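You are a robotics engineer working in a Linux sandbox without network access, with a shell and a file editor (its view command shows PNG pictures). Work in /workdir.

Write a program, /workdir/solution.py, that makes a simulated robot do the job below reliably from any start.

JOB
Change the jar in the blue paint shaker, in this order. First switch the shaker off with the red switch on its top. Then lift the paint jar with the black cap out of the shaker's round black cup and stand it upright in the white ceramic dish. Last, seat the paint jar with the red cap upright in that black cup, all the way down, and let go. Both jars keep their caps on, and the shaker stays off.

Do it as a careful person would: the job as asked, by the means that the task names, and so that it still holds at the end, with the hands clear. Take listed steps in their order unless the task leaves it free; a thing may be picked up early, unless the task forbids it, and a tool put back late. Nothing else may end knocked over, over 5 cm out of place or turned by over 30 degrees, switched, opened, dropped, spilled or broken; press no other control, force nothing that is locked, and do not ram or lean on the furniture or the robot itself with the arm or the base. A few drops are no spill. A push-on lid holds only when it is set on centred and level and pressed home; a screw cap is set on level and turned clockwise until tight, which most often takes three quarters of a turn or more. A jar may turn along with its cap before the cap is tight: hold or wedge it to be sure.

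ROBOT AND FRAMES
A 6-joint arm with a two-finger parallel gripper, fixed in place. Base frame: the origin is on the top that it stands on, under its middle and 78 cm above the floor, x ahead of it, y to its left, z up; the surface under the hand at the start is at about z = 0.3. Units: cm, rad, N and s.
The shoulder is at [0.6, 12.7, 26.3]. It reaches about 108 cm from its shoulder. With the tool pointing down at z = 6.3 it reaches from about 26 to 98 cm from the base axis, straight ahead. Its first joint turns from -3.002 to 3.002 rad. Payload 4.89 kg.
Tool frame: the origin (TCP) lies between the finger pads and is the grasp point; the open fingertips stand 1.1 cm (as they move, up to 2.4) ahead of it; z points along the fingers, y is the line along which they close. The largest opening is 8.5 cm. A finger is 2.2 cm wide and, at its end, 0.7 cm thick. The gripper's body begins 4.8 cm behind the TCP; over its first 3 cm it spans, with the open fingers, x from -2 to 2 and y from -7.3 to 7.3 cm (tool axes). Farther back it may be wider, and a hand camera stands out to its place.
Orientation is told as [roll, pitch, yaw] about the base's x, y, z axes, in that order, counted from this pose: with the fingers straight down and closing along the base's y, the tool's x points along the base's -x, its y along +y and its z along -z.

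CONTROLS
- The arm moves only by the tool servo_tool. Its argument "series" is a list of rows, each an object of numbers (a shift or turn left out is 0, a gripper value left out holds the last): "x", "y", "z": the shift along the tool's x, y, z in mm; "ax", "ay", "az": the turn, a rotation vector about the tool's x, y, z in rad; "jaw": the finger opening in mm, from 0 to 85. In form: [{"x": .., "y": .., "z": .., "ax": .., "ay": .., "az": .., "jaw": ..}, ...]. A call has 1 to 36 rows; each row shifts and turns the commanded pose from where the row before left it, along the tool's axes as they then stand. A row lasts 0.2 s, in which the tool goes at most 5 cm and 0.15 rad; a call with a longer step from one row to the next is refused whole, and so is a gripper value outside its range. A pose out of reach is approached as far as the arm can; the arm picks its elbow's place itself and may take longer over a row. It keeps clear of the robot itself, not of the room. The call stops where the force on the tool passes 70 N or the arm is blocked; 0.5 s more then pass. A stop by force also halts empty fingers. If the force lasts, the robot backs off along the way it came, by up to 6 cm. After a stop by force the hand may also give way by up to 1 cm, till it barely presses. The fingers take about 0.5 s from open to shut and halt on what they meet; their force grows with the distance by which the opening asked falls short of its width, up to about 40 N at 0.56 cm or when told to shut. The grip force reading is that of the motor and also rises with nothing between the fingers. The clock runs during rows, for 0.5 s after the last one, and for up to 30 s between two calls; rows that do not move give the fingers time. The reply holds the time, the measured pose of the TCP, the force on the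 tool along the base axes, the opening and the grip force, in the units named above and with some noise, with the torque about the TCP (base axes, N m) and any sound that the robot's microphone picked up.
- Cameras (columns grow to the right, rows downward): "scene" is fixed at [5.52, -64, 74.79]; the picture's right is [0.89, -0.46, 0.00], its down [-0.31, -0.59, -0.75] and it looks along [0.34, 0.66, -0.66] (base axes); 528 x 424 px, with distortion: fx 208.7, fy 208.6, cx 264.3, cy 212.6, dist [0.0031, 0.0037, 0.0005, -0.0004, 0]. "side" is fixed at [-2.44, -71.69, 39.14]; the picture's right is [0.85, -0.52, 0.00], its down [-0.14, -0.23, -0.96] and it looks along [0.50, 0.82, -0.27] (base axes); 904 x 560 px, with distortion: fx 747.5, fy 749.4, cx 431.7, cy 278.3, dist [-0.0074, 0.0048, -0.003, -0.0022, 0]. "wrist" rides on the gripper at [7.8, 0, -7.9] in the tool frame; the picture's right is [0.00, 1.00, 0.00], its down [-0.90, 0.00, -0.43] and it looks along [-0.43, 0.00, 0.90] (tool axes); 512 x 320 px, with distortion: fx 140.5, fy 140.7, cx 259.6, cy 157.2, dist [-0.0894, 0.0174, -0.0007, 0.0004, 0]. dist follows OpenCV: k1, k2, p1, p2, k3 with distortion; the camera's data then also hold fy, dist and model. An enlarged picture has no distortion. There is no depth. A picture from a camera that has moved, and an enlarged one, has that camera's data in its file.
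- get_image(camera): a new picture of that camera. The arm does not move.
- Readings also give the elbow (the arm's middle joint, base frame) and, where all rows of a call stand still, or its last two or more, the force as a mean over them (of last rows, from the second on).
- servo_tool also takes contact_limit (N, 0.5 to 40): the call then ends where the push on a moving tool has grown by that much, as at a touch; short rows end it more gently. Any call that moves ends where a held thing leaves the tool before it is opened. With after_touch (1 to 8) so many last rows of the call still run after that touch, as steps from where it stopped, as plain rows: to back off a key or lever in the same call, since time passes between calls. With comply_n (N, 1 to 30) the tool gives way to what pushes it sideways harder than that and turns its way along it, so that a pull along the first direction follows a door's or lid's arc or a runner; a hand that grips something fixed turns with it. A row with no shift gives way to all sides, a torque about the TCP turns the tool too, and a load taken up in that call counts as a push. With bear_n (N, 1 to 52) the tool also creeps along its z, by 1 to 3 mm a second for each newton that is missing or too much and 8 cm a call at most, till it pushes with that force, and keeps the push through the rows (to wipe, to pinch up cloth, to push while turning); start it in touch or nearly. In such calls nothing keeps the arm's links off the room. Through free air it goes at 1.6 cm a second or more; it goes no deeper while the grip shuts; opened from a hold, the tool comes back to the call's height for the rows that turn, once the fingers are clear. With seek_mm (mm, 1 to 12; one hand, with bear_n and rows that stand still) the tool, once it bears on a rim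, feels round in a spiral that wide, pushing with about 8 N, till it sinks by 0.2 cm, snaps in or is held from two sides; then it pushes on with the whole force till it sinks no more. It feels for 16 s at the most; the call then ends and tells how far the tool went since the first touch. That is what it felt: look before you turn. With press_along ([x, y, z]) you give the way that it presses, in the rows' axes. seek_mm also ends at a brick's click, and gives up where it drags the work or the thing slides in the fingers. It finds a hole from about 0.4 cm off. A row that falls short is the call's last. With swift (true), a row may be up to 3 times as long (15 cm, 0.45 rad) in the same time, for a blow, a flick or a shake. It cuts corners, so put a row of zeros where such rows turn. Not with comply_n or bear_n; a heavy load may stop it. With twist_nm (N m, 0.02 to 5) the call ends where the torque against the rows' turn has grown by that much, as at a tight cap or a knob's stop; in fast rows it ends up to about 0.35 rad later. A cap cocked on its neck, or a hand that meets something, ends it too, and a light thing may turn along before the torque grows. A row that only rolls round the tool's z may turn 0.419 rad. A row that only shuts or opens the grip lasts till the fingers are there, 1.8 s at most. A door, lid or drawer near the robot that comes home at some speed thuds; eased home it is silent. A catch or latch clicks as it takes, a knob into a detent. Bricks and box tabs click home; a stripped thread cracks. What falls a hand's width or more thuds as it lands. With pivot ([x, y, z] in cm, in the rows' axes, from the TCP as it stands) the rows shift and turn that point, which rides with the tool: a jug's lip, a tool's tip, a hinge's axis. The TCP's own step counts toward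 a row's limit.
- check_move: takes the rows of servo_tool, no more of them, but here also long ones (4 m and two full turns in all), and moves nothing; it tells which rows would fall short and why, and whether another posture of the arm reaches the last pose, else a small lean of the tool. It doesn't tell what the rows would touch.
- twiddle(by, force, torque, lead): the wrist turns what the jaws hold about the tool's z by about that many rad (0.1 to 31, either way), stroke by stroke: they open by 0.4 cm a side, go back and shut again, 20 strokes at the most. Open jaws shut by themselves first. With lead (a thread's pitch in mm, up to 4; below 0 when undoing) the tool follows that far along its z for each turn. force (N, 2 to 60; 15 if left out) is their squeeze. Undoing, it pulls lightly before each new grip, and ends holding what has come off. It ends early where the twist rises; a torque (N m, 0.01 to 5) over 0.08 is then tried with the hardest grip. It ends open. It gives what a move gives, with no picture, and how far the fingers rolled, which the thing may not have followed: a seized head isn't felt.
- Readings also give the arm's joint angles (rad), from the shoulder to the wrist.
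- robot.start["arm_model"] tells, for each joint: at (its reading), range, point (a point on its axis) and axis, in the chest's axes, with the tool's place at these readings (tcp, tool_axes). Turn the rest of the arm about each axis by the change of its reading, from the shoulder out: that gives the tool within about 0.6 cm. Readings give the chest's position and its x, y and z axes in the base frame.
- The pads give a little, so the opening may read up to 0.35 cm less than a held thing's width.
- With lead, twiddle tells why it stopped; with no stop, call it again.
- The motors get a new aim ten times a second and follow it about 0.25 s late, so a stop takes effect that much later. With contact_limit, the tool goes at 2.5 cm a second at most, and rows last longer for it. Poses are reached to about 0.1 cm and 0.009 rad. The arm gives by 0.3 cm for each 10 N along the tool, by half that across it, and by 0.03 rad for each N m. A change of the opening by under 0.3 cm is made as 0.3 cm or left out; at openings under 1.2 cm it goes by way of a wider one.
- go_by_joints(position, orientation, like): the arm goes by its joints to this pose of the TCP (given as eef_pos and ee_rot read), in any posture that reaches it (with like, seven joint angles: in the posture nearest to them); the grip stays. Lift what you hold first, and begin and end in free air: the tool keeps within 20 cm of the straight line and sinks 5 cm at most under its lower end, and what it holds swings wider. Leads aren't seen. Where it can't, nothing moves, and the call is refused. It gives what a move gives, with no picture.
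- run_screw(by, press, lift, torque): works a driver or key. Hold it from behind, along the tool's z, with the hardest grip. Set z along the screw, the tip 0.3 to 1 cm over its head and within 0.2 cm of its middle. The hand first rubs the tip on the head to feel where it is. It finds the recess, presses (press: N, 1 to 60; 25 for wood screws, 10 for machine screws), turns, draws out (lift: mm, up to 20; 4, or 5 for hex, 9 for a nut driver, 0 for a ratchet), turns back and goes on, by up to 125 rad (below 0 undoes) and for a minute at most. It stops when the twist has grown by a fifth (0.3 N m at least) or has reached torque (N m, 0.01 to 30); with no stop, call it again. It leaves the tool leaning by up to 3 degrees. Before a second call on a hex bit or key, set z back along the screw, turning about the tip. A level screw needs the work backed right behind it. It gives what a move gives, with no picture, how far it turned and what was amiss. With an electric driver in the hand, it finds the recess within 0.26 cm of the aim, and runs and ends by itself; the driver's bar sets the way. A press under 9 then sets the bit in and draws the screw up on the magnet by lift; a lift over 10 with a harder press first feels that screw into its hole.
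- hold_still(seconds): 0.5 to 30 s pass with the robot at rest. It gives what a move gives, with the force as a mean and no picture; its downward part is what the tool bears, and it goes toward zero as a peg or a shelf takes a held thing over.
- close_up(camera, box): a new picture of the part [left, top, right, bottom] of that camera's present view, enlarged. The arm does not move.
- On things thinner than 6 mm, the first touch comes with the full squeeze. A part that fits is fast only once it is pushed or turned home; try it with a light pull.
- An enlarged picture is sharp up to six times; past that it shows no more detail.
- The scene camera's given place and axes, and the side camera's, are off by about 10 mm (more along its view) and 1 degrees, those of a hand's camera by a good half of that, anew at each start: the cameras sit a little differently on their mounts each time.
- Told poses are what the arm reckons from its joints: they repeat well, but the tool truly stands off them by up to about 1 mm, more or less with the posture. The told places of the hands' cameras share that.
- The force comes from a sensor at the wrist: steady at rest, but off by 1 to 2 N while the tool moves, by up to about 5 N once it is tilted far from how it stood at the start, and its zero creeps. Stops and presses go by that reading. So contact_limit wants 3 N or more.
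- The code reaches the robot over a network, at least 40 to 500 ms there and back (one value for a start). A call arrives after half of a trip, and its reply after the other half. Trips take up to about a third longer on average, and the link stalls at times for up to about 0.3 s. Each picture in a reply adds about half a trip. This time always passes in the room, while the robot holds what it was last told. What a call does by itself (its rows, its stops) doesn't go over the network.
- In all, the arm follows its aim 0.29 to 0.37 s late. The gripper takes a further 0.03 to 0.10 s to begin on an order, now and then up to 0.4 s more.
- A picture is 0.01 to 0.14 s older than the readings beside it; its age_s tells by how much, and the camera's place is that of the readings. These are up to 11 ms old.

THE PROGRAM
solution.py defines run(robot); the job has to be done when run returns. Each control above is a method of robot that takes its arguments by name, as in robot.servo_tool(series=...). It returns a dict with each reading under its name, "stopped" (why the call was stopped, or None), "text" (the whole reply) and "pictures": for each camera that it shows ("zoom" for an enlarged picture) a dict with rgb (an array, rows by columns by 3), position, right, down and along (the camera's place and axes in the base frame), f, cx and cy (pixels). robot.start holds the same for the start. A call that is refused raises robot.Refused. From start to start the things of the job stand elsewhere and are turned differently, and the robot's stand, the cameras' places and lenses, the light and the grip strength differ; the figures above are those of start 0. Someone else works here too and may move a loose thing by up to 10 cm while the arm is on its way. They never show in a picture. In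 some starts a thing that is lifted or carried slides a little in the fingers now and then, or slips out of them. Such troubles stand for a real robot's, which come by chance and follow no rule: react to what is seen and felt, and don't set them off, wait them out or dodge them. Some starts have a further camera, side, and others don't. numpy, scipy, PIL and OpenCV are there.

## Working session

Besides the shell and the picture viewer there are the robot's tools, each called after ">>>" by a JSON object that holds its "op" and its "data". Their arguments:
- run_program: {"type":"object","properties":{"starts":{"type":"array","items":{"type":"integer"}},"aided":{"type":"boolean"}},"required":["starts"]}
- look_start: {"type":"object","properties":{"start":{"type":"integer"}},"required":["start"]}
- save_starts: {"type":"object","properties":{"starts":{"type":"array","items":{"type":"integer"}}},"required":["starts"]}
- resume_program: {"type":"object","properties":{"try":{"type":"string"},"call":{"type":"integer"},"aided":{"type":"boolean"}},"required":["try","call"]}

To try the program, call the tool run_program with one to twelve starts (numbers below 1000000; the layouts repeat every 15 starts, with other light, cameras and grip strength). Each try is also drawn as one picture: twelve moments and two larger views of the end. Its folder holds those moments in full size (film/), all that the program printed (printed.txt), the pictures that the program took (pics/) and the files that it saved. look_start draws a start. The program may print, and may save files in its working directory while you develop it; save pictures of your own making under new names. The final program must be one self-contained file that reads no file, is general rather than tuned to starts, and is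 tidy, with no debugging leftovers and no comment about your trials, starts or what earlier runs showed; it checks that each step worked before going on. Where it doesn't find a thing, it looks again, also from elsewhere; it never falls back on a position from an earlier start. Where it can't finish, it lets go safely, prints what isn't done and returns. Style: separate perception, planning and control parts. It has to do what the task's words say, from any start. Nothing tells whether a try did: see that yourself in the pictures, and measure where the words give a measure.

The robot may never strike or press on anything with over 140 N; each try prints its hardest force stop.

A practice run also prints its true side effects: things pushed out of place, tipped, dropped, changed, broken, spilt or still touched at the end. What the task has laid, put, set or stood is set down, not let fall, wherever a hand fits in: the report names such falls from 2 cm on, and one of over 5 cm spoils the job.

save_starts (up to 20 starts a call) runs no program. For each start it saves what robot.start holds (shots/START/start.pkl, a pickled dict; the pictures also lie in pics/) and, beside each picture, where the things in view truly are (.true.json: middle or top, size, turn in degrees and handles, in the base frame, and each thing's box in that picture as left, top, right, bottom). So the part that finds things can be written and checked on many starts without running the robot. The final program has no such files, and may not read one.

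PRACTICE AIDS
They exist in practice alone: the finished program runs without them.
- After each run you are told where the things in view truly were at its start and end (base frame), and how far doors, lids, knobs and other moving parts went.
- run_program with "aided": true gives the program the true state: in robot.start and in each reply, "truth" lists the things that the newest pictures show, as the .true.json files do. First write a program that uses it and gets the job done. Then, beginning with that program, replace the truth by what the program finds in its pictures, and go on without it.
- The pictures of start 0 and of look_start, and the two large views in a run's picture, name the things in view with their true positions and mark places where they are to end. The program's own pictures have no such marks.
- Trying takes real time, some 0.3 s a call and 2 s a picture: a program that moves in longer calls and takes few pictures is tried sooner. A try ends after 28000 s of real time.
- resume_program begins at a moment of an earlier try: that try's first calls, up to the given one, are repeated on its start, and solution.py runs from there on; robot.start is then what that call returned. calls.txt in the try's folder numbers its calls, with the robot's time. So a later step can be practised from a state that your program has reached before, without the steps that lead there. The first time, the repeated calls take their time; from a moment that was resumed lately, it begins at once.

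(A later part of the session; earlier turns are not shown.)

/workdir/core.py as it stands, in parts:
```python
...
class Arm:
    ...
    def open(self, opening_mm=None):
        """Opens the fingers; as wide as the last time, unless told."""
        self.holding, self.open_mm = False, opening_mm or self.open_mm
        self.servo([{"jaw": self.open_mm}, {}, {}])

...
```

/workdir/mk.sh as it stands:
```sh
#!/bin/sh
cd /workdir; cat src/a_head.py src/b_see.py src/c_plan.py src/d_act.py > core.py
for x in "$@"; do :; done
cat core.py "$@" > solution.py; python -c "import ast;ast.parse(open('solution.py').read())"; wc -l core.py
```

>>> {"op": "run_program", "data": {"starts": [134,142], "aided": true}}

```text
start 134: the program ran to its end; ended at 210 s after 111 calls; force stops 0; side effects: none; picture: runs/038_start134/film.png
truly, at the start (base frame, cm): paint shaker switch middle [40.3, -65.0, 5.1], turned to 14.0 degrees (shut -14.0, open 14.0); black paint jar middle [43.0, -70.3, 7.8], turned -89.0 degrees; thinner dish middle [39.5, 5.1, 1.2], turned -3.0 degrees; red paint jar middle [31.0, -27.0, 2.5], turned 180.0 degrees; shaker well top [43.0, -70.3, 5.6], turned -87.0 degrees; styrene strip middle [4.9, -70.6, 23.2], turned 179.0 degrees; top left parts cabinet drawer middle [3.1, -71.7, 24.8], slid to 0.0 (shut 0.0, open 12.5); styrene strip middle [1.3, -70.6, 23.2], turned -178.0 degrees; styrene strip middle [4.9, -70.6, 15.9], turned 179.0 degrees; second left parts cabinet drawer middle [3.1, -71.7, 17.5], slid to 0.0 (shut 0.0, open 12.5); stirring stick middle [19.2, -57.5, 6.8], turned -176.0 degrees; stirring stick middle [18.0, -57.7, 6.6], turned 180.0 degrees; stirring stick middle [16.8, -57.5, 6.8], turned 176.0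 degrees; styrene strip middle [1.3, -70.6, 15.9], turned -178.0 degrees; styrene rod middle [-4.8, -70.7, 23.5], turned 179.0 degrees; bench lamp plug middle [32.0, -79.3, 15.0], turned 180.0 degrees
truly, at the end (base frame, cm): paint shaker switch middle [40.3, -65.0, 5.1], turned to -14.0 degrees (shut -14.0, open 14.0); black paint jar middle [39.4, 4.8, 2.6], turned -138.0 degrees; thinner dish middle [39.5, 5.1, 1.2], turned -2.0 degrees; red paint jar middle [43.2, -69.8, 7.8], turned 96.0 degrees; shaker well top [43.2, -69.8, 5.6], turned 56.0 degrees; red paint jar cap middle [43.2, -69.8, 9.8], turned 96.0 degrees; shaker cup middle [43.2, -69.8, 6.1], turned to 168356.2 degrees (shut 0.0, open 360.0); paint shaker middle [43.0, -68.4, 2.4], turned 180.0 degrees; bench lamp plug middle [32.0, -79.3, 15.0], turned 180.0 degrees; paint shaker plug middle [56.0, -79.3, 15.0], turned 180.0 degrees; paint shaker cord middle [54.3, -76.4, 3.7]; model ladder middle [40.5, -59.8, 0.5], turned -179.0 degrees; boom middle [41.1, -54.0, 4.9], turned to 0.0 degrees (shut 0.0, open 45.0); boom extension middle [45.5, -54.0, 5.0], slid to 0.0 (shut 0.0, open 15.0); bench lamp cord middle [30.0, -76.7, 3.6]; model ladder middle [40.0, -57.6, 0.5], turned -178.0 degrees
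truly, parts that move: paint shaker switch turns from -14 (shut) to 14 (open) degrees: 14 at the start, -14 to 14 on the way, -14 at the end; top left parts cabinet drawer slides from 0 (shut) to 125 (open) mm: 0 at the start, 0 to 0 on the way, 0 at the end; second left parts cabinet drawer slides from 0 (shut) to 125 (open) mm: 0 at the start, 0 to 0 on the way, 0 at the end; rear left wheel turns from 0 (shut) to 360 (open) degrees: -0 at the start, -0 to -0 on the way, -0 at the end; boom extension slides from 0 (shut) to 150 (open) mm: 0 at the start, 0 to 0 on the way, 0 at the end; front left wheel turns from 0 (shut) to 360 (open) degrees: -0 at the start, -0 to -0 on the way, -0 at the end; boom turns from 0 (shut) to 45 (open) degrees: 0 at the start, 0 to 0 on the way, 0 at the end; shaker cup turns from 0 (shut) to 360 (open) degrees: 146345 at the start, 146345 to 168356 on the way, 168356 at the end
Done.

start 142: the program ran to its end; ended at 143 s after 109 calls; force stops 0; side effects: none; picture: runs/038_start142/film.png
truly, at the start (base frame, cm): paint shaker switch middle [70.5, 21.5, 5.1], turned to 14.0 degrees (shut -14.0, open 14.0); black paint jar middle [72.2, 27.2, 7.8], turned 67.0 degrees; thinner dish middle [20.2, -27.8, 1.2], turned 127.0 degrees; red paint jar middle [50.2, -12.0, 2.5], turned -45.0 degrees; shaker well top [72.2, 27.2, 5.6], turned 69.0 degrees; red paint jar cap middle [50.2, -12.0, 4.5], turned -45.0 degrees; wax tin middle [55.5, -26.5, 0.8], turned -45.0 degrees; mixing cup middle [70.0, -24.7, 2.1], turned -45.0 degrees; rinsing jar middle [71.4, -9.2, 4.3], turned -45.0 degrees; mixing cup middle [76.7, -27.9, 2.1], turned -45.0 degrees; fine paint brush middle [72.4, -35.3, 0.3],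 turned -44.0 degrees; wide paint brush middle [70.2, -37.6, 0.4], turned -41.0 degrees; cement brush middle [67.6, -40.0, 0.3], turned -47.0 degrees; rear left wheel middle [37.7, -1.2, 2.5], turned to -0.0 degrees (shut 0.0, open 360.0); stirring stick middle [80.1, 1.2, 6.8], turned -41.0 degrees; stirring stick middle [81.8, -0.4, 6.8], turned -49.0 degrees
truly, at the end (base frame, cm): paint shaker switch middle [70.5, 21.4, 5.1], turned to -14.0 degrees (shut -14.0, open 14.0); black paint jar middle [20.3, -27.8, 2.6], turned 60.0 degrees; thinner dish middle [20.2, -27.8, 1.2], turned 127.0 degrees; red paint jar middle [72.4, 26.7, 7.8], turned 63.0 degrees; shaker well top [72.4, 26.8, 5.6], turned -28.0 degrees; red paint jar cap middle [72.4, 26.7, 9.8], turned 63.0 degrees; shaker cup middle [72.4, 26.8, 6.1], turned to 85697.2 degrees (shut 0.0, open 360.0); paint shaker middle [71.0, 25.8, 2.4], turned -45.0 degrees; bench lamp plug middle [86.5, 25.7, 15.0], turned -45.0 degrees; paint shaker plug middle [69.5, 42.7, 15.0], turned -45.0 degrees; model ladder middle [66.7, 17.9, 0.5], turned -44.0 degrees; paint shaker cord middle [68.6, 39.5, 3.7]; bench lamp cord middle [86.1, 22.4, 3.6]; boom middle [62.2, 14.2, 4.9], turned to 0.0 degrees (shut 0.0, open 45.0); boom extension middle [59.1, 17.3, 5.0], slid to 0.0 (shut 0.0, open 15.0); model ladder middle [65.5, 16.0, 0.5], turned -43.0 degrees
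truly, parts that move: paint shaker switch turns from -14 (shut) to 14 (open) degrees: 14 at the start, -14 to 14 on the way, -14 at the end; rear left wheel turns from 0 (shut) to 360 (open) degrees: -0 at the start, -0 to -0 on the way, -0 at the end; shaker cup turns from 0 (shut) to 360 (open) degrees: 67181.4 at the start, 67181.4 to 85697.5 on the way, 85697.2 at the end; boom turns from 0 (shut) to 45 (open) degrees: 0 at the start, 0 to 0 on the way, 0 at the end; boom extension slides from 0 (shut) to 150 (open) mm: 0 at the start, 0 to 0 on the way, 0 at the end
Done.
```

```bash
cd /workdir && for f in runs/038_*/log.txt; do echo $f; grep -A3 "^# lift" $f | cut -c1-110; done
```

```text
runs/038_start134/log.txt
# lift black
  [61] servo 3  t 113.0 [43.01, -69.29, 10.78] F [1.1, 0.2, 3.1] op 3.25 31.3   
  [62] servo 2  t 114.5 [42.95, -69.31, 11.03] F [1.3, -1.1, -0.8] op 3.25 31.3   
  [63] servo 5 8 t 116.6 [43.0, -69.22, 13.49] F [0.3, -0.3, -0.4] op 3.25 31.1   
--
# lift red
  [87] servo 3  t 167.4 [30.74, -26.95, 5.47] F [-0.3, 0.3, 2.0] op 3.25 32.0   
  [88] servo 2  t 168.9 [30.74, -26.96, 5.86] F [-0.5, 0.5, -0.7] op 3.25 32.1   
  [89] servo 5 8 t 171.0 [30.72, -26.9, 8.03] F [-0.5, 0.7, -0.7] op 3.25 32.0   
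runs/038_start142/log.txt
# lift black
  [52] servo 3  t 60.9 [72.45, 26.45, 10.95] F [0.1, 0.3, 2.5] op 3.25 24.3   
  [53] servo 2  t 62.0 [72.42, 26.49, 11.22] F [0.4, -0.1, -0.8] op 3.25 25.5   
  [54] servo 5 8 t 63.8 [72.5, 26.45, 13.58] F [0.3, 0.5, -0.6] op 3.25 24.5   
--
# lift red
  [82] servo 3  t 109.3 [49.81, -11.7, 5.57] F [-4.4, 1.2, 9.2] op 3.25 25.0   
  [83] servo 2  t 110.5 [49.8, -11.67, 5.86] F [-0.1, -0.4, -1.0] op 3.25 25.4   
  [84] servo 5 8 t 112.2 [49.86, -11.7, 8.23] F [-0.3, -0.2, -0.8] op 3.25 24.5   
```

```bash
cd /workdir && ./mk.sh && cmp solution.py core.py && mkdir -p src_039 && cp src/*.py src_039/ && cp solution.py src_039/solution_039.py; grep -n "_log\|truth\|open(['\"]" solution.py; awk 'length>120' solution.py | wc -l; python -c "import ast;ast.parse(open('solution.py').read())"
```

```text
1354 core.py
0
```

>>> {"op": "run_program", "data": {"starts": [144,145,146,147,148,149,150,151,152,153,154,155]}}

```text
start 144: the program ran to its end; ended at 386 s after 197 calls; force stops 0; side effects: none; picture: runs/039_start144/film.png
truly, at the start (base frame, cm): paint shaker switch middle [74.0, 17.9, 5.1], turned to 14.0 degrees (shut -14.0, open 14.0); black paint jar middle [75.6, 23.1, 7.8], turned -114.0 degrees; thinner dish middle [38.3, -44.3, 1.2], turned 115.0 degrees; red paint jar middle [53.7, -15.5, 2.5], turned -45.0 degrees; shaker well top [75.5, 23.1, 5.6], turned -112.0 degrees; red paint jar cap middle [53.7, -15.5, 4.5], turned -45.0 degrees; wax tin middle [59.1, -30.0, 0.8], turned -45.0 degrees
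truly, at the end (base frame, cm): paint shaker switch middle [74.0, 17.9, 5.1], turned to -14.0 degrees (shut -14.0, open 14.0); black paint jar middle [38.0, -44.2, 2.6], turned 100.0 degrees; thinner dish middle [38.2, -44.4, 1.2], turned 115.0 degrees; red paint jar middle [75.5, 23.1, 7.8], turned 27.0 degrees; shaker well top [75.4, 23.2, 5.6], turned -135.0 degrees; red paint jar cap middle [75.5, 23.1, 9.8], turned 27.0 degrees; shaker cup middle [75.4, 23.2, 6.1], turned to 89910.0 degrees (shut 0.0, open 360.0); paint shaker middle [74.5, 22.2, 2.4], turned -45.0 degrees; bench lamp plug middle [90.0, 22.2, 15.0], turned -45.0 degrees; paint shaker plug middle [73.0, 39.1, 15.0], turned -45.0 degrees; model ladder middle [70.2, 14.4, 0.5], turned -44.0 degrees; paint shaker cord middle [72.2, 35.9, 3.7]; bench lamp cord middle [89.6, 18.9, 3.6]; boom middle [65.7, 10.7, 4.9], turned to 0.0 degrees (shut 0.0, open 45.0); boom extension middle [62.6, 13.8, 5.0], slid to 0.0 (shut 0.0, open 15.0); model ladder middle [69.0, 12.5, 0.5], turned -43.0 degrees
truly, parts that move: paint shaker switch turns from -14 (shut) to 14 (open) degrees: 14 at the start, -14 to 14 on the way, -14 at the end; rear left wheel turns from 0 (shut) to 360 (open) degrees: -0 at the start, -0 to -0 on the way, -0 at the end; shaker cup turns from 0 (shut) to 360 (open) degrees: 71897.4 at the start, 71897.4 to 89910.1 on the way, 89910 at the end; boom turns from 0 (shut) to 45 (open) degrees: 0 at the start, 0 to 0 on the way, 0 at the end; boom extension slides from 0 (shut) to 150 (open) mm: 0 at the start, 0 to 0 on the way, 0 at the end; top drawer unit drawer slides from 0 (shut) to 455 (open) mm: 0 at the start, 0 to 0 on the way, 0 at the end
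Trying to stand the black jar in the dish: the jar slipped out of the fingers.
Trying to seat the red jar in the cup: the jar slipped out of the fingers.
Done.

start 145: the program ran to its end; ended at 131 s after 98 calls; force stops 0; side effects: none; picture: runs/039_start145/film.png
truly, at the start (base frame, cm): paint shaker switch middle [40.3, -65.0, 5.1], turned to 14.0 degrees (shut -14.0, open 14.0); black paint jar middle [43.3, -70.0, 7.8], turned 2.0 degrees; thinner dish middle [48.9, 1.9, 1.2], turned 20.0 degrees; red paint jar middle [31.0, -27.0, 2.5], turned 180.0 degrees; shaker well top [43.3, -70.0, 5.6], turned 4.0 degrees; stirring stick middle [19.2, -57.5, 6.8], turned -176.0 degrees; stirring stick middle [18.0, -57.7, 6.6], turned 180.0 degrees; stirring stick middle [16.8, -57.5, 6.8], turned 176.0 degrees; boom middle [41.1, -54.0, 4.9], turned to 0.0 degrees (shut 0.0, open 45.0); boom turntable middle [30.5, -54.0, 3.0], turned 180.0 degrees; styrene strip middle [4.9, -70.6, 23.2], turned 179.0 degrees; rinsing jar middle [18.0, -44.0, 4.3], turned -180.0 degrees; wooden stand middle [30.5, -54.0, 1.4], turned -180.0 degrees; boom extension middle [45.5, -54.0, 5.0], slid to 0.0 (shut 0.0, open 15.0); top left parts cabinet drawer middle [3.1, -71.7, 24.8], slid to 0.0 (shut 0.0, open 12.5); brush pot middle [18.0, -56.0, 4.3], turned -180.0 degrees
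truly, at the end (base frame, cm): paint shaker switch middle [40.3, -65.0, 5.1], turned to -14.0 degrees (shut -14.0, open 14.0); black paint jar middle [48.8, 1.8, 2.6], turned -159.0 degrees; thinner dish middle [48.9, 1.9, 1.2], turned 20.0 degrees; red paint jar middle [42.8, -69.7, 7.8], turned 95.0 degrees; shaker well top [42.8, -69.8, 5.6], turned 125.0 degrees; red paint jar cap middle [42.8, -69.7, 9.8], turned 95.0 degrees; shaker cup middle [42.8, -69.8, 6.1], turned to 84905.4 degrees (shut 0.0, open 360.0); paint shaker middle [43.0, -68.4, 2.4], turned -180.0 degrees; bench lamp plug middle [32.0, -79.3, 15.0], turned 180.0 degrees; paint shaker plug middle [56.0, -79.3, 15.0], turned 180.0 degrees; model ladder middle [40.5, -59.8, 0.5], turned -179.0 degrees; paint shaker cord middle [54.3, -76.4, 3.7]; bench lamp cord middle [30.0, -76.7, 3.6]; boom middle [41.1, -54.0, 4.9], turned to 0.0 degrees (shut 0.0, open 45.0); boom extension middle [45.5, -54.0, 5.0], slid to 0.0 (shut 0.0, open 15.0); model ladder middle [40.0, -57.6, 0.5], turned -178.0 degrees
truly, parts that move: paint shaker switch turns from -14 (shut) to 14 (open) degrees: 14 at the start, -14 to 14 on the way, -14 at the end; boom turns from 0 (shut) to 45 (open) degrees: 0 at the start, 0 to 0 on the way, 0 at the end; boom extension slides from 0 (shut) to 150 (open) mm: 0 at the start, 0 to 0 on the way, 0 at the end; top left parts cabinet drawer slides from 0 (shut) to 125 (open) mm: 0 at the start, 0 to 0 on the way, 0 at the end; rear left wheel turns from 0 (shut) to 360 (open) degrees: -0 at the start, -0 to -0 on the way, -0 at the end; front left wheel turns from 0 (shut) to 360 (open) degrees: -0 at the start, -0 to -0 on the way, -0 at the end; shaker cup turns from 0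 (shut) to 360 (open) degrees: 67307.4 at the start, 67307.4 to 84905.6 on the way, 84905.4 at the end
Done.

start 146: the program ran to its end; ended at 178 s after 114 calls; force stops 0; side effects: none; picture: runs/039_start146/film.png
truly, at the start (base frame, cm): paint shaker switch middle [74.0, 17.9, 5.1], turned to 14.0 degrees (shut -14.0, open 14.0); black paint jar middle [75.5, 23.6, 7.8], turned 119.0 degrees; thinner dish middle [24.5, -22.9, 1.2], turned -128.0 degrees; red paint jar middle [53.7, -15.6, 2.5], turned -45.0 degrees; shaker well top [75.5, 23.6, 5.6], turned 121.0 degrees; magnifier head middle [13.0, 29.7, 47.4], turned to -0.0 degrees (shut -15.0, open 60.0); truck cab middle [21.8, 18.7, 6.1], turned -44.0 degrees; boom rest middle [27.2, 13.6, 7.5], turned -44.0 degrees; chrome bumper middle [42.8, 28.1, 1.7], turned 48.0 degrees; paper towel middle [41.5, 26.8, 0.3], its own corners [[24.7, 28.4, 0.3], [44.3, 10.3, 0.7], [58.7, 24.8, 0.3], [38.6, 43.5, 0.3]], 100% lying open; paper towel middle [42.2, 28.9, 0.4], its own corners [[25.8, 31.9, 0.4], [43.8, 11.7, 0.4], [58.9, 25.6, 0.4], [39.8, 46.5, 0.3]], 100% lying open; model fire truck middle [34.6, 6.4, 4.4], turned -44.0 degrees; tub lid middle [24.3, 39.1, 0.7], turned -45.0 degrees; front left wheel middle [20.6, 14.1, 2.5], turned to -0.0 degrees (shut 0.0, open 360.0); white paint jar cap middle [53.1, 45.6, 5.6], turned -39.0 degrees; yellow paint jar cap middle [57.8, 40.9, 5.6], turned -32.0 degrees
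truly, at the end (base frame, cm): paint shaker switch middle [74.0, 17.9, 5.1], turned to -14.0 degrees (shut -14.0, open 14.0); black paint jar middle [24.6, -23.0, 2.6], turned 68.0 degrees; thinner dish middle [24.5, -22.9, 1.2], turned -128.0 degrees; red paint jar middle [75.9, 23.4, 7.8], turned 112.0 degrees; shaker well top [76.0, 23.4, 5.6], turned 9.0 degrees; red paint jar cap middle [75.9, 23.4, 9.8], turned 112.0 degrees; shaker cup middle [76.0, 23.4, 6.1], turned to 152333.8 degrees (shut 0.0, open 360.0); paint shaker middle [74.5, 22.2, 2.4], turned -45.0 degrees; bench lamp plug middle [90.0, 22.1, 15.0], turned -45.0 degrees; paint shaker plug middle [73.1, 39.1, 15.0], turned -45.0 degrees; paint shaker cord middle [72.2, 35.9, 3.7]; bench lamp cord middle [89.6, 18.9, 3.6]; model ladder middle [70.2, 14.4, 0.5], turned -44.0 degrees; boom middle [65.7, 10.7, 4.9], turned to 0.0 degrees (shut 0.0, open 45.0); model ladder middle [69.0, 12.4, 0.5], turned -43.0 degrees; boom extension middle [62.6, 13.8, 5.0], slid to 0.0 (shut 0.0, open 15.0)
truly, parts that move: paint shaker switch turns from -14 (shut) to 14 (open) degrees: 14 at the start, -14 to 14 on the way, -14 at the end; magnifier head turns from -15 (shut) to 60 (open) degrees: -0 at the start, -0 to -0 on the way, -0 at the end; front left wheel turns from 0 (shut) to 360 (open) degrees: -0 at the start, -0 to -0 on the way, -0 at the end; rear left wheel turns from 0 (shut) to 360 (open) degrees: -0 at the start, -0 to -0 on the way, -0 at the end; boom extension slides from 0 (shut) to 150 (open) mm: 0 at the start, 0 to 0 on the way, 0 at the end; boom turns from 0 (shut) to 45 (open) degrees: 0 at the start, 0 to 0 on the way, 0 at the end; shaker cup turns from 0 (shut) to 360 (open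) degrees: 132053 at the start, 132053 to 152334 on the way, 152334 at the end
Done.

start 147: the program ran to its end; ended at 156 s after 107 calls; force stops 0; side effects: none; picture: runs/039_start147/film.png
truly, at the start (base frame, cm): paint shaker switch middle [74.0, 17.9, 5.1], turned to 14.0 degrees (shut -14.0, open 14.0); black paint jar middle [75.4, 23.2, 7.8], turned -166.0 degrees; thinner dish middle [21.2, -29.6, 1.2], turned 75.0 degrees; red paint jar middle [53.7, -15.6, 2.5], turned -45.0 degrees; shaker well top [75.4, 23.3, 5.6], turned -164.0 degrees; paint shaker plug middle [73.1, 39.1, 15.0], turned -45.0 degrees; yellow paint jar cap middle [57.8, 40.9, 5.6], turned -32.0 degrees; boom extension middle [62.6, 13.8, 5.0], slid to 0.0 (shut 0.0, open 15.0); wooden block middle [58.7, 17.7, 2.3], turned -45.0 degrees; black paint jar cap middle [75.4, 23.2, 9.8], turned -166.0 degrees; headlight bezel middle [48.6, 20.4, 0.6], turned -70.0 degrees; headlight bezel middle [46.2, 21.1, 0.6], turned -30.0 degrees; chrome bumper middle [42.8, 28.1, 1.7], turned 48.0 degrees; magnifier head middle [13.0, 29.7, 47.4], turned to -0.0 degrees (shut -15.0, open 60.0); white paint jar cap middle [53.1, 45.6, 5.6], turned -39.0 degrees; paper towel middle [42.2, 28.9, 0.4], its own corners [[25.8, 31.9, 0.4], [43.8, 11.7, 0.4], [58.9, 25.6, 0.4], [39.8, 46.5, 0.3]], 100% lying open
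truly, at the end (base frame, cm): paint shaker switch middle [74.0, 17.9, 5.1], turned to -14.0 degrees (shut -14.0, open 14.0); black paint jar middle [21.6, -29.5, 2.6], turned -47.0 degrees; thinner dish middle [21.2, -29.6, 1.2], turned 75.0 degrees; red paint jar middle [75.6, 23.1, 7.8], turned 112.0 degrees; shaker well top [75.6, 23.0, 5.6], turned -97.0 degrees; red paint jar cap middle [75.6, 23.1, 9.8], turned 112.0 degrees; shaker cup middle [75.6, 23.0, 6.1], turned to 107228.3 degrees (shut 0.0, open 360.0); paint shaker middle [74.5, 22.2, 2.4], turned -45.0 degrees; bench lamp plug middle [90.0, 22.1, 15.0], turned -45.0 degrees; paint shaker plug middle [73.1, 39.1, 15.0], turned -45.0 degrees; model ladder middle [70.2, 14.4, 0.5], turned -44.0 degrees; paint shaker cord middle [72.2, 35.9, 3.7]; bench lamp cord middle [89.6, 18.9, 3.6]; boom middle [65.7, 10.7, 4.9], turned to 0.0 degrees (shut 0.0, open 45.0); boom extension middle [62.6, 13.8, 5.0], slid to 0.0 (shut 0.0, open 15.0); model ladder middle [69.0, 12.4, 0.5], turned -43.0 degrees
truly, parts that move: paint shaker switch turns from -14 (shut) to 14 (open) degrees: 14 at the start, -14 to 14 on the way, -14 at the end; boom extension slides from 0 (shut) to 150 (open) mm: 0 at the start, 0 to 0 on the way, 0 at the end; magnifier head turns from -15 (shut) to 60 (open) degrees: -0 at the start, -0 to -0 on the way, -0 at the end; rear left wheel turns from 0 (shut) to 360 (open) degrees: -0 at the start, -0 to -0 on the way, -0 at the end; shaker cup turns from 0 (shut) to 360 (open) degrees: 87971.4 at the start, 87971.4 to 107228 on the way, 107228 at the end; boom turns from 0 (shut) to 45 (open) degrees: 0 at the start, 0 to 0 on the way, 0 at the end; front left wheel turns from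 0 (shut) to 360 (open) degrees: -0 at the start, -0 to -0 on the way, -0 at the end
Done.

start 148: the program ran to its end; ended at 134 s after 102 calls; force stops 0; side effects: none; picture: runs/039_start148/film.png
truly, at the start (base frame, cm): paint shaker switch middle [74.0, 17.9, 5.1], turned to 14.0 degrees (shut -14.0, open 14.0); black paint jar middle [75.4, 23.2, 7.8], turned -166.0 degrees; thinner dish middle [48.5, -42.4, 1.2], turned 125.0 degrees; red paint jar middle [53.7, -15.6, 2.5], turned -45.0 degrees; shaker well top [75.4, 23.3, 5.6], turned -164.0 degrees; paint shaker plug middle [73.1, 39.1, 15.0], turned -45.0 degrees; yellow paint jar cap middle [57.8, 40.9, 5.6], turned -32.0 degrees; boom extension middle [62.6, 13.8, 5.0], slid to 0.0 (shut 0.0, open 15.0); magnifier head middle [13.0, 29.7, 47.4], turned to -0.0 degrees (shut -15.0, open 60.0); chrome bumper middle [42.8, 28.1, 1.7], turned 48.0 degrees; wooden block middle [58.7, 17.7, 2.3], turned -45.0 degrees; paper towel middle [42.2, 28.9, 0.4], its own corners [[25.8, 31.9, 0.4], [43.8, 11.7, 0.4], [58.9, 25.6, 0.4], [39.8, 46.5, 0.3]], 100% lying open; paper towel middle [41.5, 26.8, 0.3], its own corners [[24.7, 28.4, 0.3], [44.3, 10.3, 0.7], [58.7, 24.8, 0.3], [38.6, 43.5, 0.3]], 100% lying open; white paint jar cap middle [53.1, 45.6, 5.6], turned -39.0 degrees; black paint jar cap middle [75.4, 23.2, 9.8], turned -166.0 degrees; yellow paint jar middle [57.8, 40.9, 3.6], turned -32.0 degrees
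truly, at the end (base frame, cm): paint shaker switch middle [74.0, 17.9, 5.1], turned to -14.0 degrees (shut -14.0, open 14.0); black paint jar middle [48.2, -42.0, 2.6], turned 8.0 degrees; thinner dish middle [48.5, -42.4, 1.2], turned 125.0 degrees; red paint jar middle [75.4, 23.3, 7.8], turned 112.0 degrees; shaker well top [75.4, 23.3, 5.6], turned -171.0 degrees; red paint jar cap middle [75.4, 23.3, 9.8], turned 112.0 degrees; shaker cup middle [75.4, 23.3, 6.1], turned to 94193.9 degrees (shut 0.0, open 360.0); paint shaker middle [74.5, 22.2, 2.4], turned -45.0 degrees; bench lamp plug middle [90.0, 22.1, 15.0], turned -45.0 degrees; paint shaker plug middle [73.1, 39.1, 15.0], turned -45.0 degrees; paint shaker cord middle [72.2, 35.9, 3.7]; model ladder middle [70.2, 14.4, 0.5], turned -44.0 degrees; bench lamp cord middle [89.6, 18.9, 3.6]; boom middle [65.7, 10.7, 4.9], turned to 0.0 degrees (shut 0.0, open 45.0); boom extension middle [62.6, 13.8, 5.0], slid to 0.0 (shut 0.0, open 15.0); model ladder middle [69.0, 12.4, 0.5], turned -43.0 degrees
truly, parts that move: paint shaker switch turns from -14 (shut) to 14 (open) degrees: 14 at the start, -14 to 14 on the way, -14 at the end; boom extension slides from 0 (shut) to 150 (open) mm: 0 at the start, 0 to 0 on the way, 0 at the end; magnifier head turns from -15 (shut) to 60 (open) degrees: -0 at the start, -0 to -0 on the way, -0 at the end; rear left wheel turns from 0 (shut) to 360 (open) degrees: -0 at the start, -0 to -0 on the way, -0 at the end; shaker cup turns from 0 (shut) to 360 (open) degrees: 76289.4 at the start, 76289.4 to 94193.9 on the way, 94193.9 at the end; boom turns from 0 (shut) to 45 (open) degrees: 0 at the start, 0 to 0 on the way, 0 at the end; top drawer unit drawer slides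 from 0 (shut) to 455 (open) mm: 0 at the start, 0 to 0 on the way, 0 at the end
Done.

start 149: the program ran to its end; ended at 169 s after 133 calls; force stops 0; side effects: none; picture: runs/039_start149/film.png
truly, at the start (base frame, cm): paint shaker switch middle [40.3, -65.0, 5.1], turned to 14.0 degrees (shut -14.0, open 14.0); black paint jar middle [42.7, -69.9, 7.8], turned 148.0 degrees; thinner dish middle [39.5, 5.1, 1.2], turned -3.0 degrees; red paint jar middle [31.0, -27.0, 2.5], turned 180.0 degrees; shaker well top [42.7, -69.9, 5.6], turned 150.0 degrees; rear left wheel middle [47.5, -25.8, 2.5], turned to -0.0 degrees (shut 0.0, open 360.0); red paint jar cap middle [31.0, -27.0, 4.5], turned 180.0 degrees; model fire truck middle [60.1, -29.0, 4.4], turned -179.0 degrees; boom rest middle [70.4, -28.8, 7.5], turned -179.0 degrees; wax tin middle [17.0, -20.5, 0.8], turned -180.0 degrees; front left wheel middle [75.4, -24.5, 2.5], turned to -0.0 degrees (shut 0.0, open 360.0); truck cab middle [77.8, -28.7, 6.1], turned -179.0 degrees
truly, at the end (base frame, cm): paint shaker switch middle [40.3, -65.0, 5.1], turned to -14.0 degrees (shut -14.0, open 14.0); black paint jar middle [39.6, 5.1, 2.6], turned 43.0 degrees; thinner dish middle [39.5, 5.1, 1.2], turned -3.0 degrees; red paint jar middle [42.8, -70.2, 7.8], turned 95.0 degrees; shaker well top [42.8, -70.2, 5.6], turned -125.0 degrees; red paint jar cap middle [42.8, -70.2, 9.8], turned 95.0 degrees; shaker cup middle [42.8, -70.2, 6.1], turned to 155214.6 degrees (shut 0.0, open 360.0); paint shaker middle [43.0, -68.4, 2.4], turned -180.0 degrees; bench lamp plug middle [32.0, -79.3, 15.0], turned 180.0 degrees; paint shaker plug middle [56.0, -79.3, 15.0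], turned 180.0 degrees; paint shaker cord middle [54.3, -76.4, 3.7]; model ladder middle [40.5, -59.8, 0.5], turned -179.0 degrees; bench lamp cord middle [30.0, -76.7, 3.6]; boom middle [41.1, -54.0, 4.9], turned to 0.0 degrees (shut 0.0, open 45.0); boom extension middle [45.5, -54.0, 5.0], slid to 0.0 (shut 0.0, open 15.0); model ladder middle [40.0, -57.6, 0.5], turned -178.0 degrees
truly, parts that move: paint shaker switch turns from -14 (shut) to 14 (open) degrees: 14 at the start, -14 to 14 on the way, -14 at the end; rear left wheel turns from 0 (shut) to 360 (open) degrees: -0 at the start, -0 to -0 on the way, -0 at the end; front left wheel turns from 0 (shut) to 360 (open) degrees: -0 at the start, -0 to -0 on the way, -0 at the end; boom extension slides from 0 (shut) to 150 (open) mm: 0 at the start, 0 to 0 on the way, 0 at the end; boom turns from 0 (shut) to 45 (open) degrees: 0 at the start, 0 to 0 on the way, 0 at the end; shaker cup turns from 0 (shut) to 360 (open) degrees: 137003 at the start, 137003 to 155215 on the way, 155215 at the end
Done.

start 150: the program ran to its end; ended at 141 s after 95 calls; force stops 0; side effects: none; picture: runs/039_start150/film.png
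truly, at the start (base frame, cm): paint shaker switch middle [74.0, 17.9, 5.1], turned to 14.0 degrees (shut -14.0, open 14.0); black paint jar middle [75.8, 23.0, 7.8], turned -78.0 degrees; thinner dish middle [36.6, -21.7, 1.3], turned -142.0 degrees; red paint jar middle [53.7, -15.6, 2.5], turned -45.0 degrees; shaker well top [75.7, 23.0, 5.6], turned -76.0 degrees; red paint jar cap middle [53.7, -15.6, 4.5], turned -45.0 degrees; wax tin middle [59.0, -30.1, 0.8], turned -45.0 degrees
truly, at the end (base frame, cm): paint shaker switch middle [74.0, 17.9, 5.1], turned to -14.0 degrees (shut -14.0, open 14.0); black paint jar middle [36.4, -21.7, 2.6], turned 175.0 degrees; thinner dish middle [36.6, -21.7, 1.3], turned -142.0 degrees; red paint jar middle [75.9, 22.9, 7.8], turned 111.0 degrees; shaker well top [75.8, 23.1, 5.6], turned -60.0 degrees; red paint jar cap middle [75.9, 22.9, 9.8], turned 111.0 degrees; shaker cup middle [75.8, 23.1, 6.1], turned to 89984.6 degrees (shut 0.0, open 360.0); paint shaker middle [74.5, 22.2, 2.4], turned -45.0 degrees; bench lamp plug middle [90.0, 22.1, 15.0], turned -45.0 degrees; paint shaker plug middle [73.1, 39.1, 15.0], turned -45.0 degrees; model ladder middle [70.2, 14.4, 0.5], turned -44.0 degrees; paint shaker cord middle [72.2, 35.9, 3.7]; bench lamp cord middle [89.6, 18.9, 3.6]; boom middle [65.7, 10.7, 4.9], turned to 0.0 degrees (shut 0.0, open 45.0); boom extension middle [62.6, 13.8, 5.0], slid to 0.0 (shut 0.0, open 15.0); model ladder middle [69.0, 12.4, 0.5], turned -43.0 degrees
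truly, parts that move: paint shaker switch turns from -14 (shut) to 14 (open) degrees: 14 at the start, -14 to 14 on the way, -14 at the end; rear left wheel turns from 0 (shut) to 360 (open) degrees: -0 at the start, -0 to -0 on the way, -0 at the end; shaker cup turns from 0 (shut) to 360 (open) degrees: 71771.4 at the start, 71771.4 to 89984.6 on the way, 89984.6 at the end; boom turns from 0 (shut) to 45 (open) degrees: 0 at the start, 0 to 0 on the way, 0 at the end; boom extension slides from 0 (shut) to 150 (open) mm: 0 at the start, 0 to 0 on the way, 0 at the end
Done.

start 151: the program ran to its end; ended at 139 s after 96 calls; force stops 0; side effects: none; picture: runs/039_start151/film.png
truly, at the start (base frame, cm): paint shaker switch middle [74.0, 17.9, 5.1], turned to 14.0 degrees (shut -14.0, open 14.0); black paint jar middle [75.6, 23.0, 7.8], turned -113.0 degrees; thinner dish middle [29.6, -26.4, 1.2], turned 101.0 degrees; red paint jar middle [53.7, -15.6, 2.5], turned -45.0 degrees; shaker well top [75.6, 23.1, 5.6], turned -110.0 degrees; magnifier head middle [13.0, 29.7, 47.4], turned to -0.0 degrees (shut -15.0, open 60.0); cement jar cap middle [53.5, 54.9, 11.3], turned -54.0 degrees; thinner bottle cap middle [45.7, 62.6, 15.3], turned -37.0 degrees; white paint jar cap middle [53.1, 45.6, 5.6], turned -39.0 degrees; cement jar middle [53.5, 54.9, 8.9], turned -54.0 degrees; yellow paint jar cap middle [57.8, 40.9, 5.6], turned -32.0 degrees; silver paint jar cap middle [43.8, 54.9, 5.6], turned -53.0 degrees; paint shaker plug middle [73.1, 39.1, 15.0], turned -45.0 degrees; thinner bottle middle [45.7, 62.6, 10.9], turned -37.0 degrees; white paint jar middle [53.1, 45.6, 3.6], turned -39.0 degrees; yellow paint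 jar middle [57.8, 40.9, 3.6], turned -32.0 degrees
truly, at the end (base frame, cm): paint shaker switch middle [74.0, 17.9, 5.1], turned to -14.0 degrees (shut -14.0, open 14.0); black paint jar middle [29.3, -26.7, 2.6], turned 74.0 degrees; thinner dish middle [29.6, -26.4, 1.2], turned 102.0 degrees; red paint jar middle [75.3, 23.2, 7.8], turned 111.0 degrees; shaker well top [75.4, 23.3, 5.6], turned -170.0 degrees; red paint jar cap middle [75.3, 23.2, 9.8], turned 111.0 degrees; shaker cup middle [75.4, 23.3, 6.1], turned to 95635.3 degrees (shut 0.0, open 360.0); paint shaker middle [74.5, 22.2, 2.4], turned -45.0 degrees; bench lamp plug middle [90.0, 22.1, 15.0], turned -45.0 degrees; paint shaker plug middle [73.1, 39.1, 15.0], turned -45.0 degrees; paint shaker cord middle [72.2, 35.9, 3.7]; model ladder middle [70.2, 14.4, 0.5], turned -44.0 degrees; bench lamp cord middle [89.6, 18.9, 3.6]; boom middle [65.7, 10.7, 4.9], turned to 0.0 degrees (shut 0.0, open 45.0); boom extension middle [62.6, 13.8, 5.0], slid to 0.0 (shut 0.0, open 15.0); model ladder middle [69.0, 12.4, 0.5], turned -43.0 degrees
truly, parts that move: paint shaker switch turns from -14 (shut) to 14 (open) degrees: 14 at the start, -14 to 14 on the way, -14 at the end; magnifier head turns from -15 (shut) to 60 (open) degrees: -0 at the start, -0 to -0 on the way, -0 at the end; rear left wheel turns from 0 (shut) to 360 (open) degrees: -0 at the start, -0 to -0 on the way, -0 at the end; shaker cup turns from 0 (shut) to 360 (open) degrees: 77153.4 at the start, 77153.4 to 95635.4 on the way, 95635.3 at the end; boom turns from 0 (shut) to 45 (open) degrees: 0 at the start, 0 to 0 on the way, 0 at the end; boom extension slides from 0 (shut) to 150 (open) mm: 0 at the start, 0 to 0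 on the way, 0 at the end; front left wheel turns from 0 (shut) to 360 (open) degrees: -0 at the start, -0 to -0 on the way, -0 at the end
Done.

start 152: the program ran to its end; ended at 169 s after 106 calls; force stops 0; side effects: none; picture: runs/039_start152/film.png
truly, at the start (base frame, cm): paint shaker switch middle [40.3, -65.0, 5.1], turned to 14.0 degrees (shut -14.0, open 14.0); black paint jar middle [43.1, -69.7, 7.8], turned 59.0 degrees; thinner dish middle [54.0, 3.5, 1.2], turned -119.0 degrees; red paint jar middle [31.0, -27.0, 2.5], turned 180.0 degrees; shaker well top [43.1, -69.7, 5.6], turned 61.0 degrees; rear left wheel middle [47.5, -25.8, 2.5], turned to -0.0 degrees (shut 0.0, open 360.0); red paint jar cap middle [31.0, -27.0, 4.5], turned 180.0 degrees; rear right wheel middle [47.7, -32.7, 2.5], turned to -0.0 degrees (shut 0.0, open 360.0); model fire truck middle [60.1, -29.0, 4.4], turned -179.0 degrees; boom rest middle [70.4, -28.8, 7.5], turned -179.0 degrees; cocktail stick middle [39.8, -37.1, 0.4], turned 180.0 degrees; putty stick middle [46.5, -37.6, 0.5], turned 180.0 degrees
truly, at the end (base frame, cm): paint shaker switch middle [40.3, -65.0, 5.1], turned to -14.0 degrees (shut -14.0, open 14.0); black paint jar middle [53.9, 3.6, 2.6], turned -85.0 degrees; thinner dish middle [54.0, 3.5, 1.2], turned -119.0 degrees; red paint jar middle [42.7, -70.1, 7.8], turned 95.0 degrees; shaker well top [42.7, -70.1, 5.6], turned -163.0 degrees; red paint jar cap middle [42.7, -70.1, 9.8], turned 95.0 degrees; shaker cup middle [42.7, -70.1, 6.1], turned to 98656.7 degrees (shut 0.0, open 360.0); paint shaker middle [43.0, -68.4, 2.4], turned -180.0 degrees; bench lamp plug middle [32.0, -79.3, 15.0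], turned 180.0 degrees; paint shaker plug middle [56.0, -79.3, 15.0], turned 180.0 degrees; model ladder middle [40.5, -59.8, 0.5], turned -179.0 degrees; paint shaker cord middle [54.3, -76.4, 3.7]; bench lamp cord middle [30.0, -76.7, 3.6]; boom middle [41.1, -54.0, 4.9], turned to 0.0 degrees (shut 0.0, open 45.0); boom extension middle [45.5, -54.0, 5.0], slid to 0.0 (shut 0.0, open 15.0); model ladder middle [40.0, -57.6, 0.5], turned -178.0 degrees
truly, parts that move: paint shaker switch turns from -14 (shut) to 14 (open) degrees: 14 at the start, -14 to 14 on the way, -14 at the end; rear left wheel turns from 0 (shut) to 360 (open) degrees: -0 at the start, -0 to -0 on the way, -0 at the end; rear right wheel turns from 0 (shut) to 360 (open) degrees: -0 at the start, -0 to -0 on the way, -0 at the end; shaker cup turns from 0 (shut) to 360 (open) degrees: 78161.4 at the start, 78161.4 to 98657.4 on the way, 98656.7 at the end; boom turns from 0 (shut) to 45 (open) degrees: 0 at the start, 0 to 0 on the way, 0 at the end; boom extension slides from 0 (shut) to 150 (open) mm: 0 at the start, 0 to 0 on the way, 0 at the end; front left wheel turns from 0 (shut) to 360 (open) degrees: -0 at the start, -0 to -0 on the way, -0 at the end; front right wheel turns from 0 (shut) to 360 (open) degrees: -0 at the start, -0 to -0 on the way, -0 at the end
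Done.

start 153: the program ran to its end; ended at 144 s after 99 calls; force stops 0; side effects: none; picture: runs/039_start153/film.png
truly, at the start (base frame, cm): paint shaker switch middle [74.0, 17.9, 5.1], turned to 14.0 degrees (shut -14.0, open 14.0); black paint jar middle [75.9, 23.2, 7.8], turned -41.0 degrees; thinner dish middle [47.3, -36.6, 1.2], turned 153.0 degrees; red paint jar middle [53.7, -15.6, 2.5], turned -45.0 degrees; shaker well top [75.9, 23.1, 5.6], turned -39.0 degrees; thinner bottle cap middle [45.7, 62.6, 15.3], turned -37.0 degrees; cement jar cap middle [53.5, 54.9, 11.3], turned -54.0 degrees; white paint jar cap middle [53.1, 45.6, 5.6], turned -39.0 degrees; cement jar middle [53.5, 54.9, 8.9], turned -54.0 degrees; thinner bottle middle [45.7, 62.6, 10.9], turned -37.0 degrees; silver paint jar cap middle [43.8, 54.9, 5.6], turned -53.0 degrees; magnifier head middle [13.0, 29.7, 47.4], turned to -0.0 degrees (shut -15.0, open 60.0); yellow paint jar cap middle [57.8, 40.9, 5.6], turned -32.0 degrees; white paint jar middle [53.1, 45.6, 3.6], turned -39.0 degrees; silver paint jar middle [43.8, 54.9, 3.6], turned -53.0 degrees; paint shaker plug middle [73.1, 39.1, 15.0], turned -45.0 degrees
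truly, at the end (base frame, cm): paint shaker switch middle [74.0, 17.9, 5.1], turned to -14.0 degrees (shut -14.0, open 14.0); black paint jar middle [47.0, -36.2, 2.6], turned 11.0 degrees; thinner dish middle [47.3, -36.6, 1.2], turned 153.0 degrees; red paint jar middle [75.4, 23.3, 7.8], turned 112.0 degrees; shaker well top [75.4, 23.3, 5.6], turned -172.0 degrees; red paint jar cap middle [75.4, 23.3, 9.8], turned 112.0 degrees; shaker cup middle [75.4, 23.3, 6.1], turned to 102472.9 degrees (shut 0.0, open 360.0); paint shaker middle [74.5, 22.2, 2.4], turned -45.0 degrees; bench lamp plug middle [90.0, 22.1, 15.0], turned -45.0 degrees; paint shaker plug middle [73.1, 39.1, 15.0], turned -45.0 degrees; paint shaker cord middle [72.2, 35.9, 3.7]; model ladder middle [70.2, 14.4, 0.5], turned -44.0 degrees; bench lamp cord middle [89.6, 18.9, 3.6]; boom middle [65.7, 10.7, 4.9], turned to 0.0 degrees (shut 0.0, open 45.0); boom extension middle [62.6, 13.8, 5.0], slid to 0.0 (shut 0.0, open 15.0); model ladder middle [69.0, 12.4, 0.5], turned -43.0 degrees
truly, parts that move: paint shaker switch turns from -14 (shut) to 14 (open) degrees: 14 at the start, -14 to 14 on the way, -14 at the end; magnifier head turns from -15 (shut) to 60 (open) degrees: -0 at the start, -0 to -0 on the way, -0 at the end; rear left wheel turns from 0 (shut) to 360 (open) degrees: -0 at the start, -0 to -0 on the way, -0 at the end; rear right wheel turns from 0 (shut) to 360 (open) degrees: -0 at the start, -0 to -0 on the way, -0 at the end; shaker cup turns from 0 (shut) to 360 (open) degrees: 83957.4 at the start, 83957.4 to 102473 on the way, 102473 at the end; boom turns from 0 (shut) to 45 (open) degrees: 0 at the start, 0 to 0 on the way, 0 at the end; boom extension slides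 from 0 (shut) to 150 (open) mm: 0 at the start, 0 to 0 on the way, 0 at the end
Done.

start 154: the program ran to its end; ended at 160 s after 106 calls; force stops 0; side effects: none; picture: runs/039_start154/film.png
truly, at the start (base frame, cm): paint shaker switch middle [74.0, 17.9, 5.1], turned to 14.0 degrees (shut -14.0, open 14.0); black paint jar middle [76.0, 23.3, 7.8], turned -21.0 degrees; thinner dish middle [43.0, -31.0, 1.2], turned 99.0 degrees; red paint jar middle [53.7, -15.5, 2.5], turned -45.0 degrees; shaker well top [75.9, 23.3, 5.6], turned -19.0 degrees; boom rest middle [27.2, 13.6, 7.5], turned -44.0 degrees; model fire truck middle [34.6, 6.4, 4.4], turned -44.0 degrees; truck cab middle [21.8, 18.7, 6.1], turned -44.0 degrees; rear left wheel middle [41.2, -4.7, 2.5], turned to -0.0 degrees (shut 0.0, open 360.0); front left wheel middle [20.6, 14.1, 2.5], turned to -0.0 degrees (shut 0.0, open 360.0); magnifier head middle [13.0, 29.7, 47.4], turned to -0.0 degrees (shut -15.0, open 60.0); chrome bumper middle [42.8, 28.1, 1.7], turned 48.0 degrees; paper towel middle [41.5, 26.8, 0.3], its own corners [[24.7, 28.5, 0.3], [44.3, 10.3, 0.7], [58.6, 24.8, 0.3], [38.5, 43.6, 0.3]], 100% lying open; boom extension middle [62.6, 13.8, 5.0], slid to 0.0 (shut 0.0, open 15.0); wooden block middle [58.7, 17.7, 2.3], turned -45.0 degrees; paper towel middle [42.2, 29.0, 0.4], its own corners [[25.8, 31.9, 0.4], [43.8, 11.7, 0.4], [58.9, 25.6, 0.4], [39.7, 46.5, 0.3]], 100% lying open
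truly, at the end (base frame, cm): paint shaker switch middle [74.0, 17.9, 5.1], turned to -14.0 degrees (shut -14.0, open 14.0); black paint jar middle [42.8, -30.8, 2.6], turned -22.0 degrees; thinner dish middle [43.0, -31.0, 1.2], turned 99.0 degrees; red paint jar middle [75.3, 23.4, 7.8], turned 113.0 degrees; shaker well top [75.4, 23.5, 5.6], turned 155.0 degrees; red paint jar cap middle [75.3, 23.4, 9.8], turned 113.0 degrees; shaker cup middle [75.4, 23.5, 6.1], turned to 99199.6 degrees (shut 0.0, open 360.0); paint shaker middle [74.5, 22.2, 2.4], turned -45.0 degrees; bench lamp plug middle [90.0, 22.2, 15.0], turned -45.0 degrees; paint shaker plug middle [73.0, 39.1, 15.0], turned -45.0 degrees; paint shaker cord middle [72.2, 35.9, 3.7]; model ladder middle [70.2, 14.4, 0.5], turned -44.0 degrees; bench lamp cord middle [89.6, 18.9, 3.6]; boom middle [65.7, 10.7, 4.9], turned to 0.0 degrees (shut 0.0, open 45.0); boom extension middle [62.6, 13.8, 5.0], slid to 0.0 (shut 0.0, open 15.0); model ladder middle [69.0, 12.5, 0.5], turned -43.0 degrees
truly, parts that move: paint shaker switch turns from -14 (shut) to 14 (open) degrees: 14 at the start, -14 to 14 on the way, -14 at the end; rear left wheel turns from 0 (shut) to 360 (open) degrees: -0 at the start, -0 to -0 on the way, -0 at the end; front left wheel turns from 0 (shut) to 360 (open) degrees: -0 at the start, -0 to -0 on the way, -0 at the end; magnifier head turns from -15 (shut) to 60 (open) degrees: -0 at the start, -0 to -0 on the way, -0 at the end; boom extension slides from 0 (shut) to 150 (open) mm: 0 at the start, 0 to 0 on the way, 0 at the end; shaker cup turns from 0 (shut) to 360 (open) degrees: 78935.4 at the start, 78935.4 to 99199.6 on the way, 99199.6 at the end; boom turns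 from 0 (shut) to 45 (open) degrees: 0 at the start, 0 to 0 on the way, 0 at the end
Done.

start 155: the program ran to its end; ended at 178 s after 102 calls; force stops 0; side effects: none; picture: runs/039_start155/film.png
truly, at the start (base frame, cm): paint shaker switch middle [74.0, 17.9, 5.1], turned to 14.0 degrees (shut -14.0, open 14.0); black paint jar middle [75.8, 23.6, 7.8], turned 50.0 degrees; thinner dish middle [36.6, -44.0, 1.2], turned -97.0 degrees; red paint jar middle [53.7, -15.5, 2.5], turned -45.0 degrees; shaker well top [75.8, 23.6, 5.6], turned 52.0 degrees; magnifier head middle [13.0, 29.7, 47.4], turned to -0.0 degrees (shut -15.0, open 60.0); chrome bumper middle [42.8, 28.1, 1.7], turned 48.0 degrees; paper towel middle [42.2, 29.0, 0.4], its own corners [[25.8, 31.9, 0.4], [43.8, 11.7, 0.4], [58.9, 25.6, 0.4], [39.7, 46.5, 0.3]], 100% lying open; boom rest middle [27.2, 13.6, 7.5], turned -44.0 degrees; paper towel middle [41.5, 26.8, 0.3], its own corners [[24.7, 28.5, 0.3], [44.3, 10.3, 0.7], [58.6, 24.8, 0.3], [38.5, 43.6, 0.3]], 100% lying open; truck cab middle [21.8, 18.7, 6.1], turned -44.0 degrees; front right wheel middle [26.4, 20.2, 2.5], turned to -0.0 degrees (shut 0.0, open 360.0); white paint jar cap middle [53.1, 45.6, 5.6], turned -39.0 degrees; yellow paint jar cap middle [57.8, 41.0, 5.6], turned -32.0 degrees; cement jar cap middle [53.4, 54.9, 11.3], turned -54.0 degrees; model fire truck middle [34.6, 6.4, 4.4], turned -44.0 degrees
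truly, at the end (base frame, cm): paint shaker switch middle [74.0, 17.9, 5.1], turned to -14.0 degrees (shut -14.0, open 14.0); black paint jar middle [36.3, -43.7, 2.6], turned 3.0 degrees; thinner dish middle [36.6, -44.0, 1.2], turned -97.0 degrees; red paint jar middle [75.4, 23.2, 7.8], turned 112.0 degrees; shaker well top [75.3, 23.3, 5.6], turned -170.0 degrees; red paint jar cap middle [75.4, 23.2, 9.8], turned 112.0 degrees; shaker cup middle [75.3, 23.3, 6.1], turned to 151434.6 degrees (shut 0.0, open 360.0); paint shaker middle [74.5, 22.2, 2.4], turned -45.0 degrees; bench lamp plug middle [90.0, 22.2, 15.0], turned -45.0 degrees; paint shaker plug middle [73.0, 39.1, 15.0], turned -45.0 degrees; paint shaker cord middle [72.2, 35.9, 3.7]; model ladder middle [70.2, 14.4, 0.5], turned -44.0 degrees; bench lamp cord middle [89.6, 18.9, 3.6]; boom middle [65.7, 10.7, 4.9], turned to 0.0 degrees (shut 0.0, open 45.0); boom extension middle [62.6, 13.8, 5.0], slid to 0.0 (shut 0.0, open 15.0); model ladder middle [69.0, 12.5, 0.5], turned -43.0 degrees
truly, parts that move: paint shaker switch turns from -14 (shut) to 14 (open) degrees: 14 at the start, -14 to 14 on the way, -14 at the end; magnifier head turns from -15 (shut) to 60 (open) degrees: -0 at the start, -0 to -0 on the way, -0 at the end; front right wheel turns from 0 (shut) to 360 (open) degrees: -0 at the start, -0 to -0 on the way, -0 at the end; rear left wheel turns from 0 (shut) to 360 (open) degrees: -0 at the start, -0 to -0 on the way, -0 at the end; boom extension slides from 0 (shut) to 150 (open) mm: 0 at the start, 0 to 0 on the way, 0 at the end; front left wheel turns from 0 (shut) to 360 (open) degrees: -0 at the start, -0 to -0 on the way, -0 at the end; boom turns from 0 (shut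) to 45 (open) degrees: 0 at the start, 0 to 0 on the way, 0 at the end; shaker cup turns from 0 (shut) to 360 (open) degrees: 132647 at the start, 132647 to 151435 on the way, 151435 at the end
Done.
```

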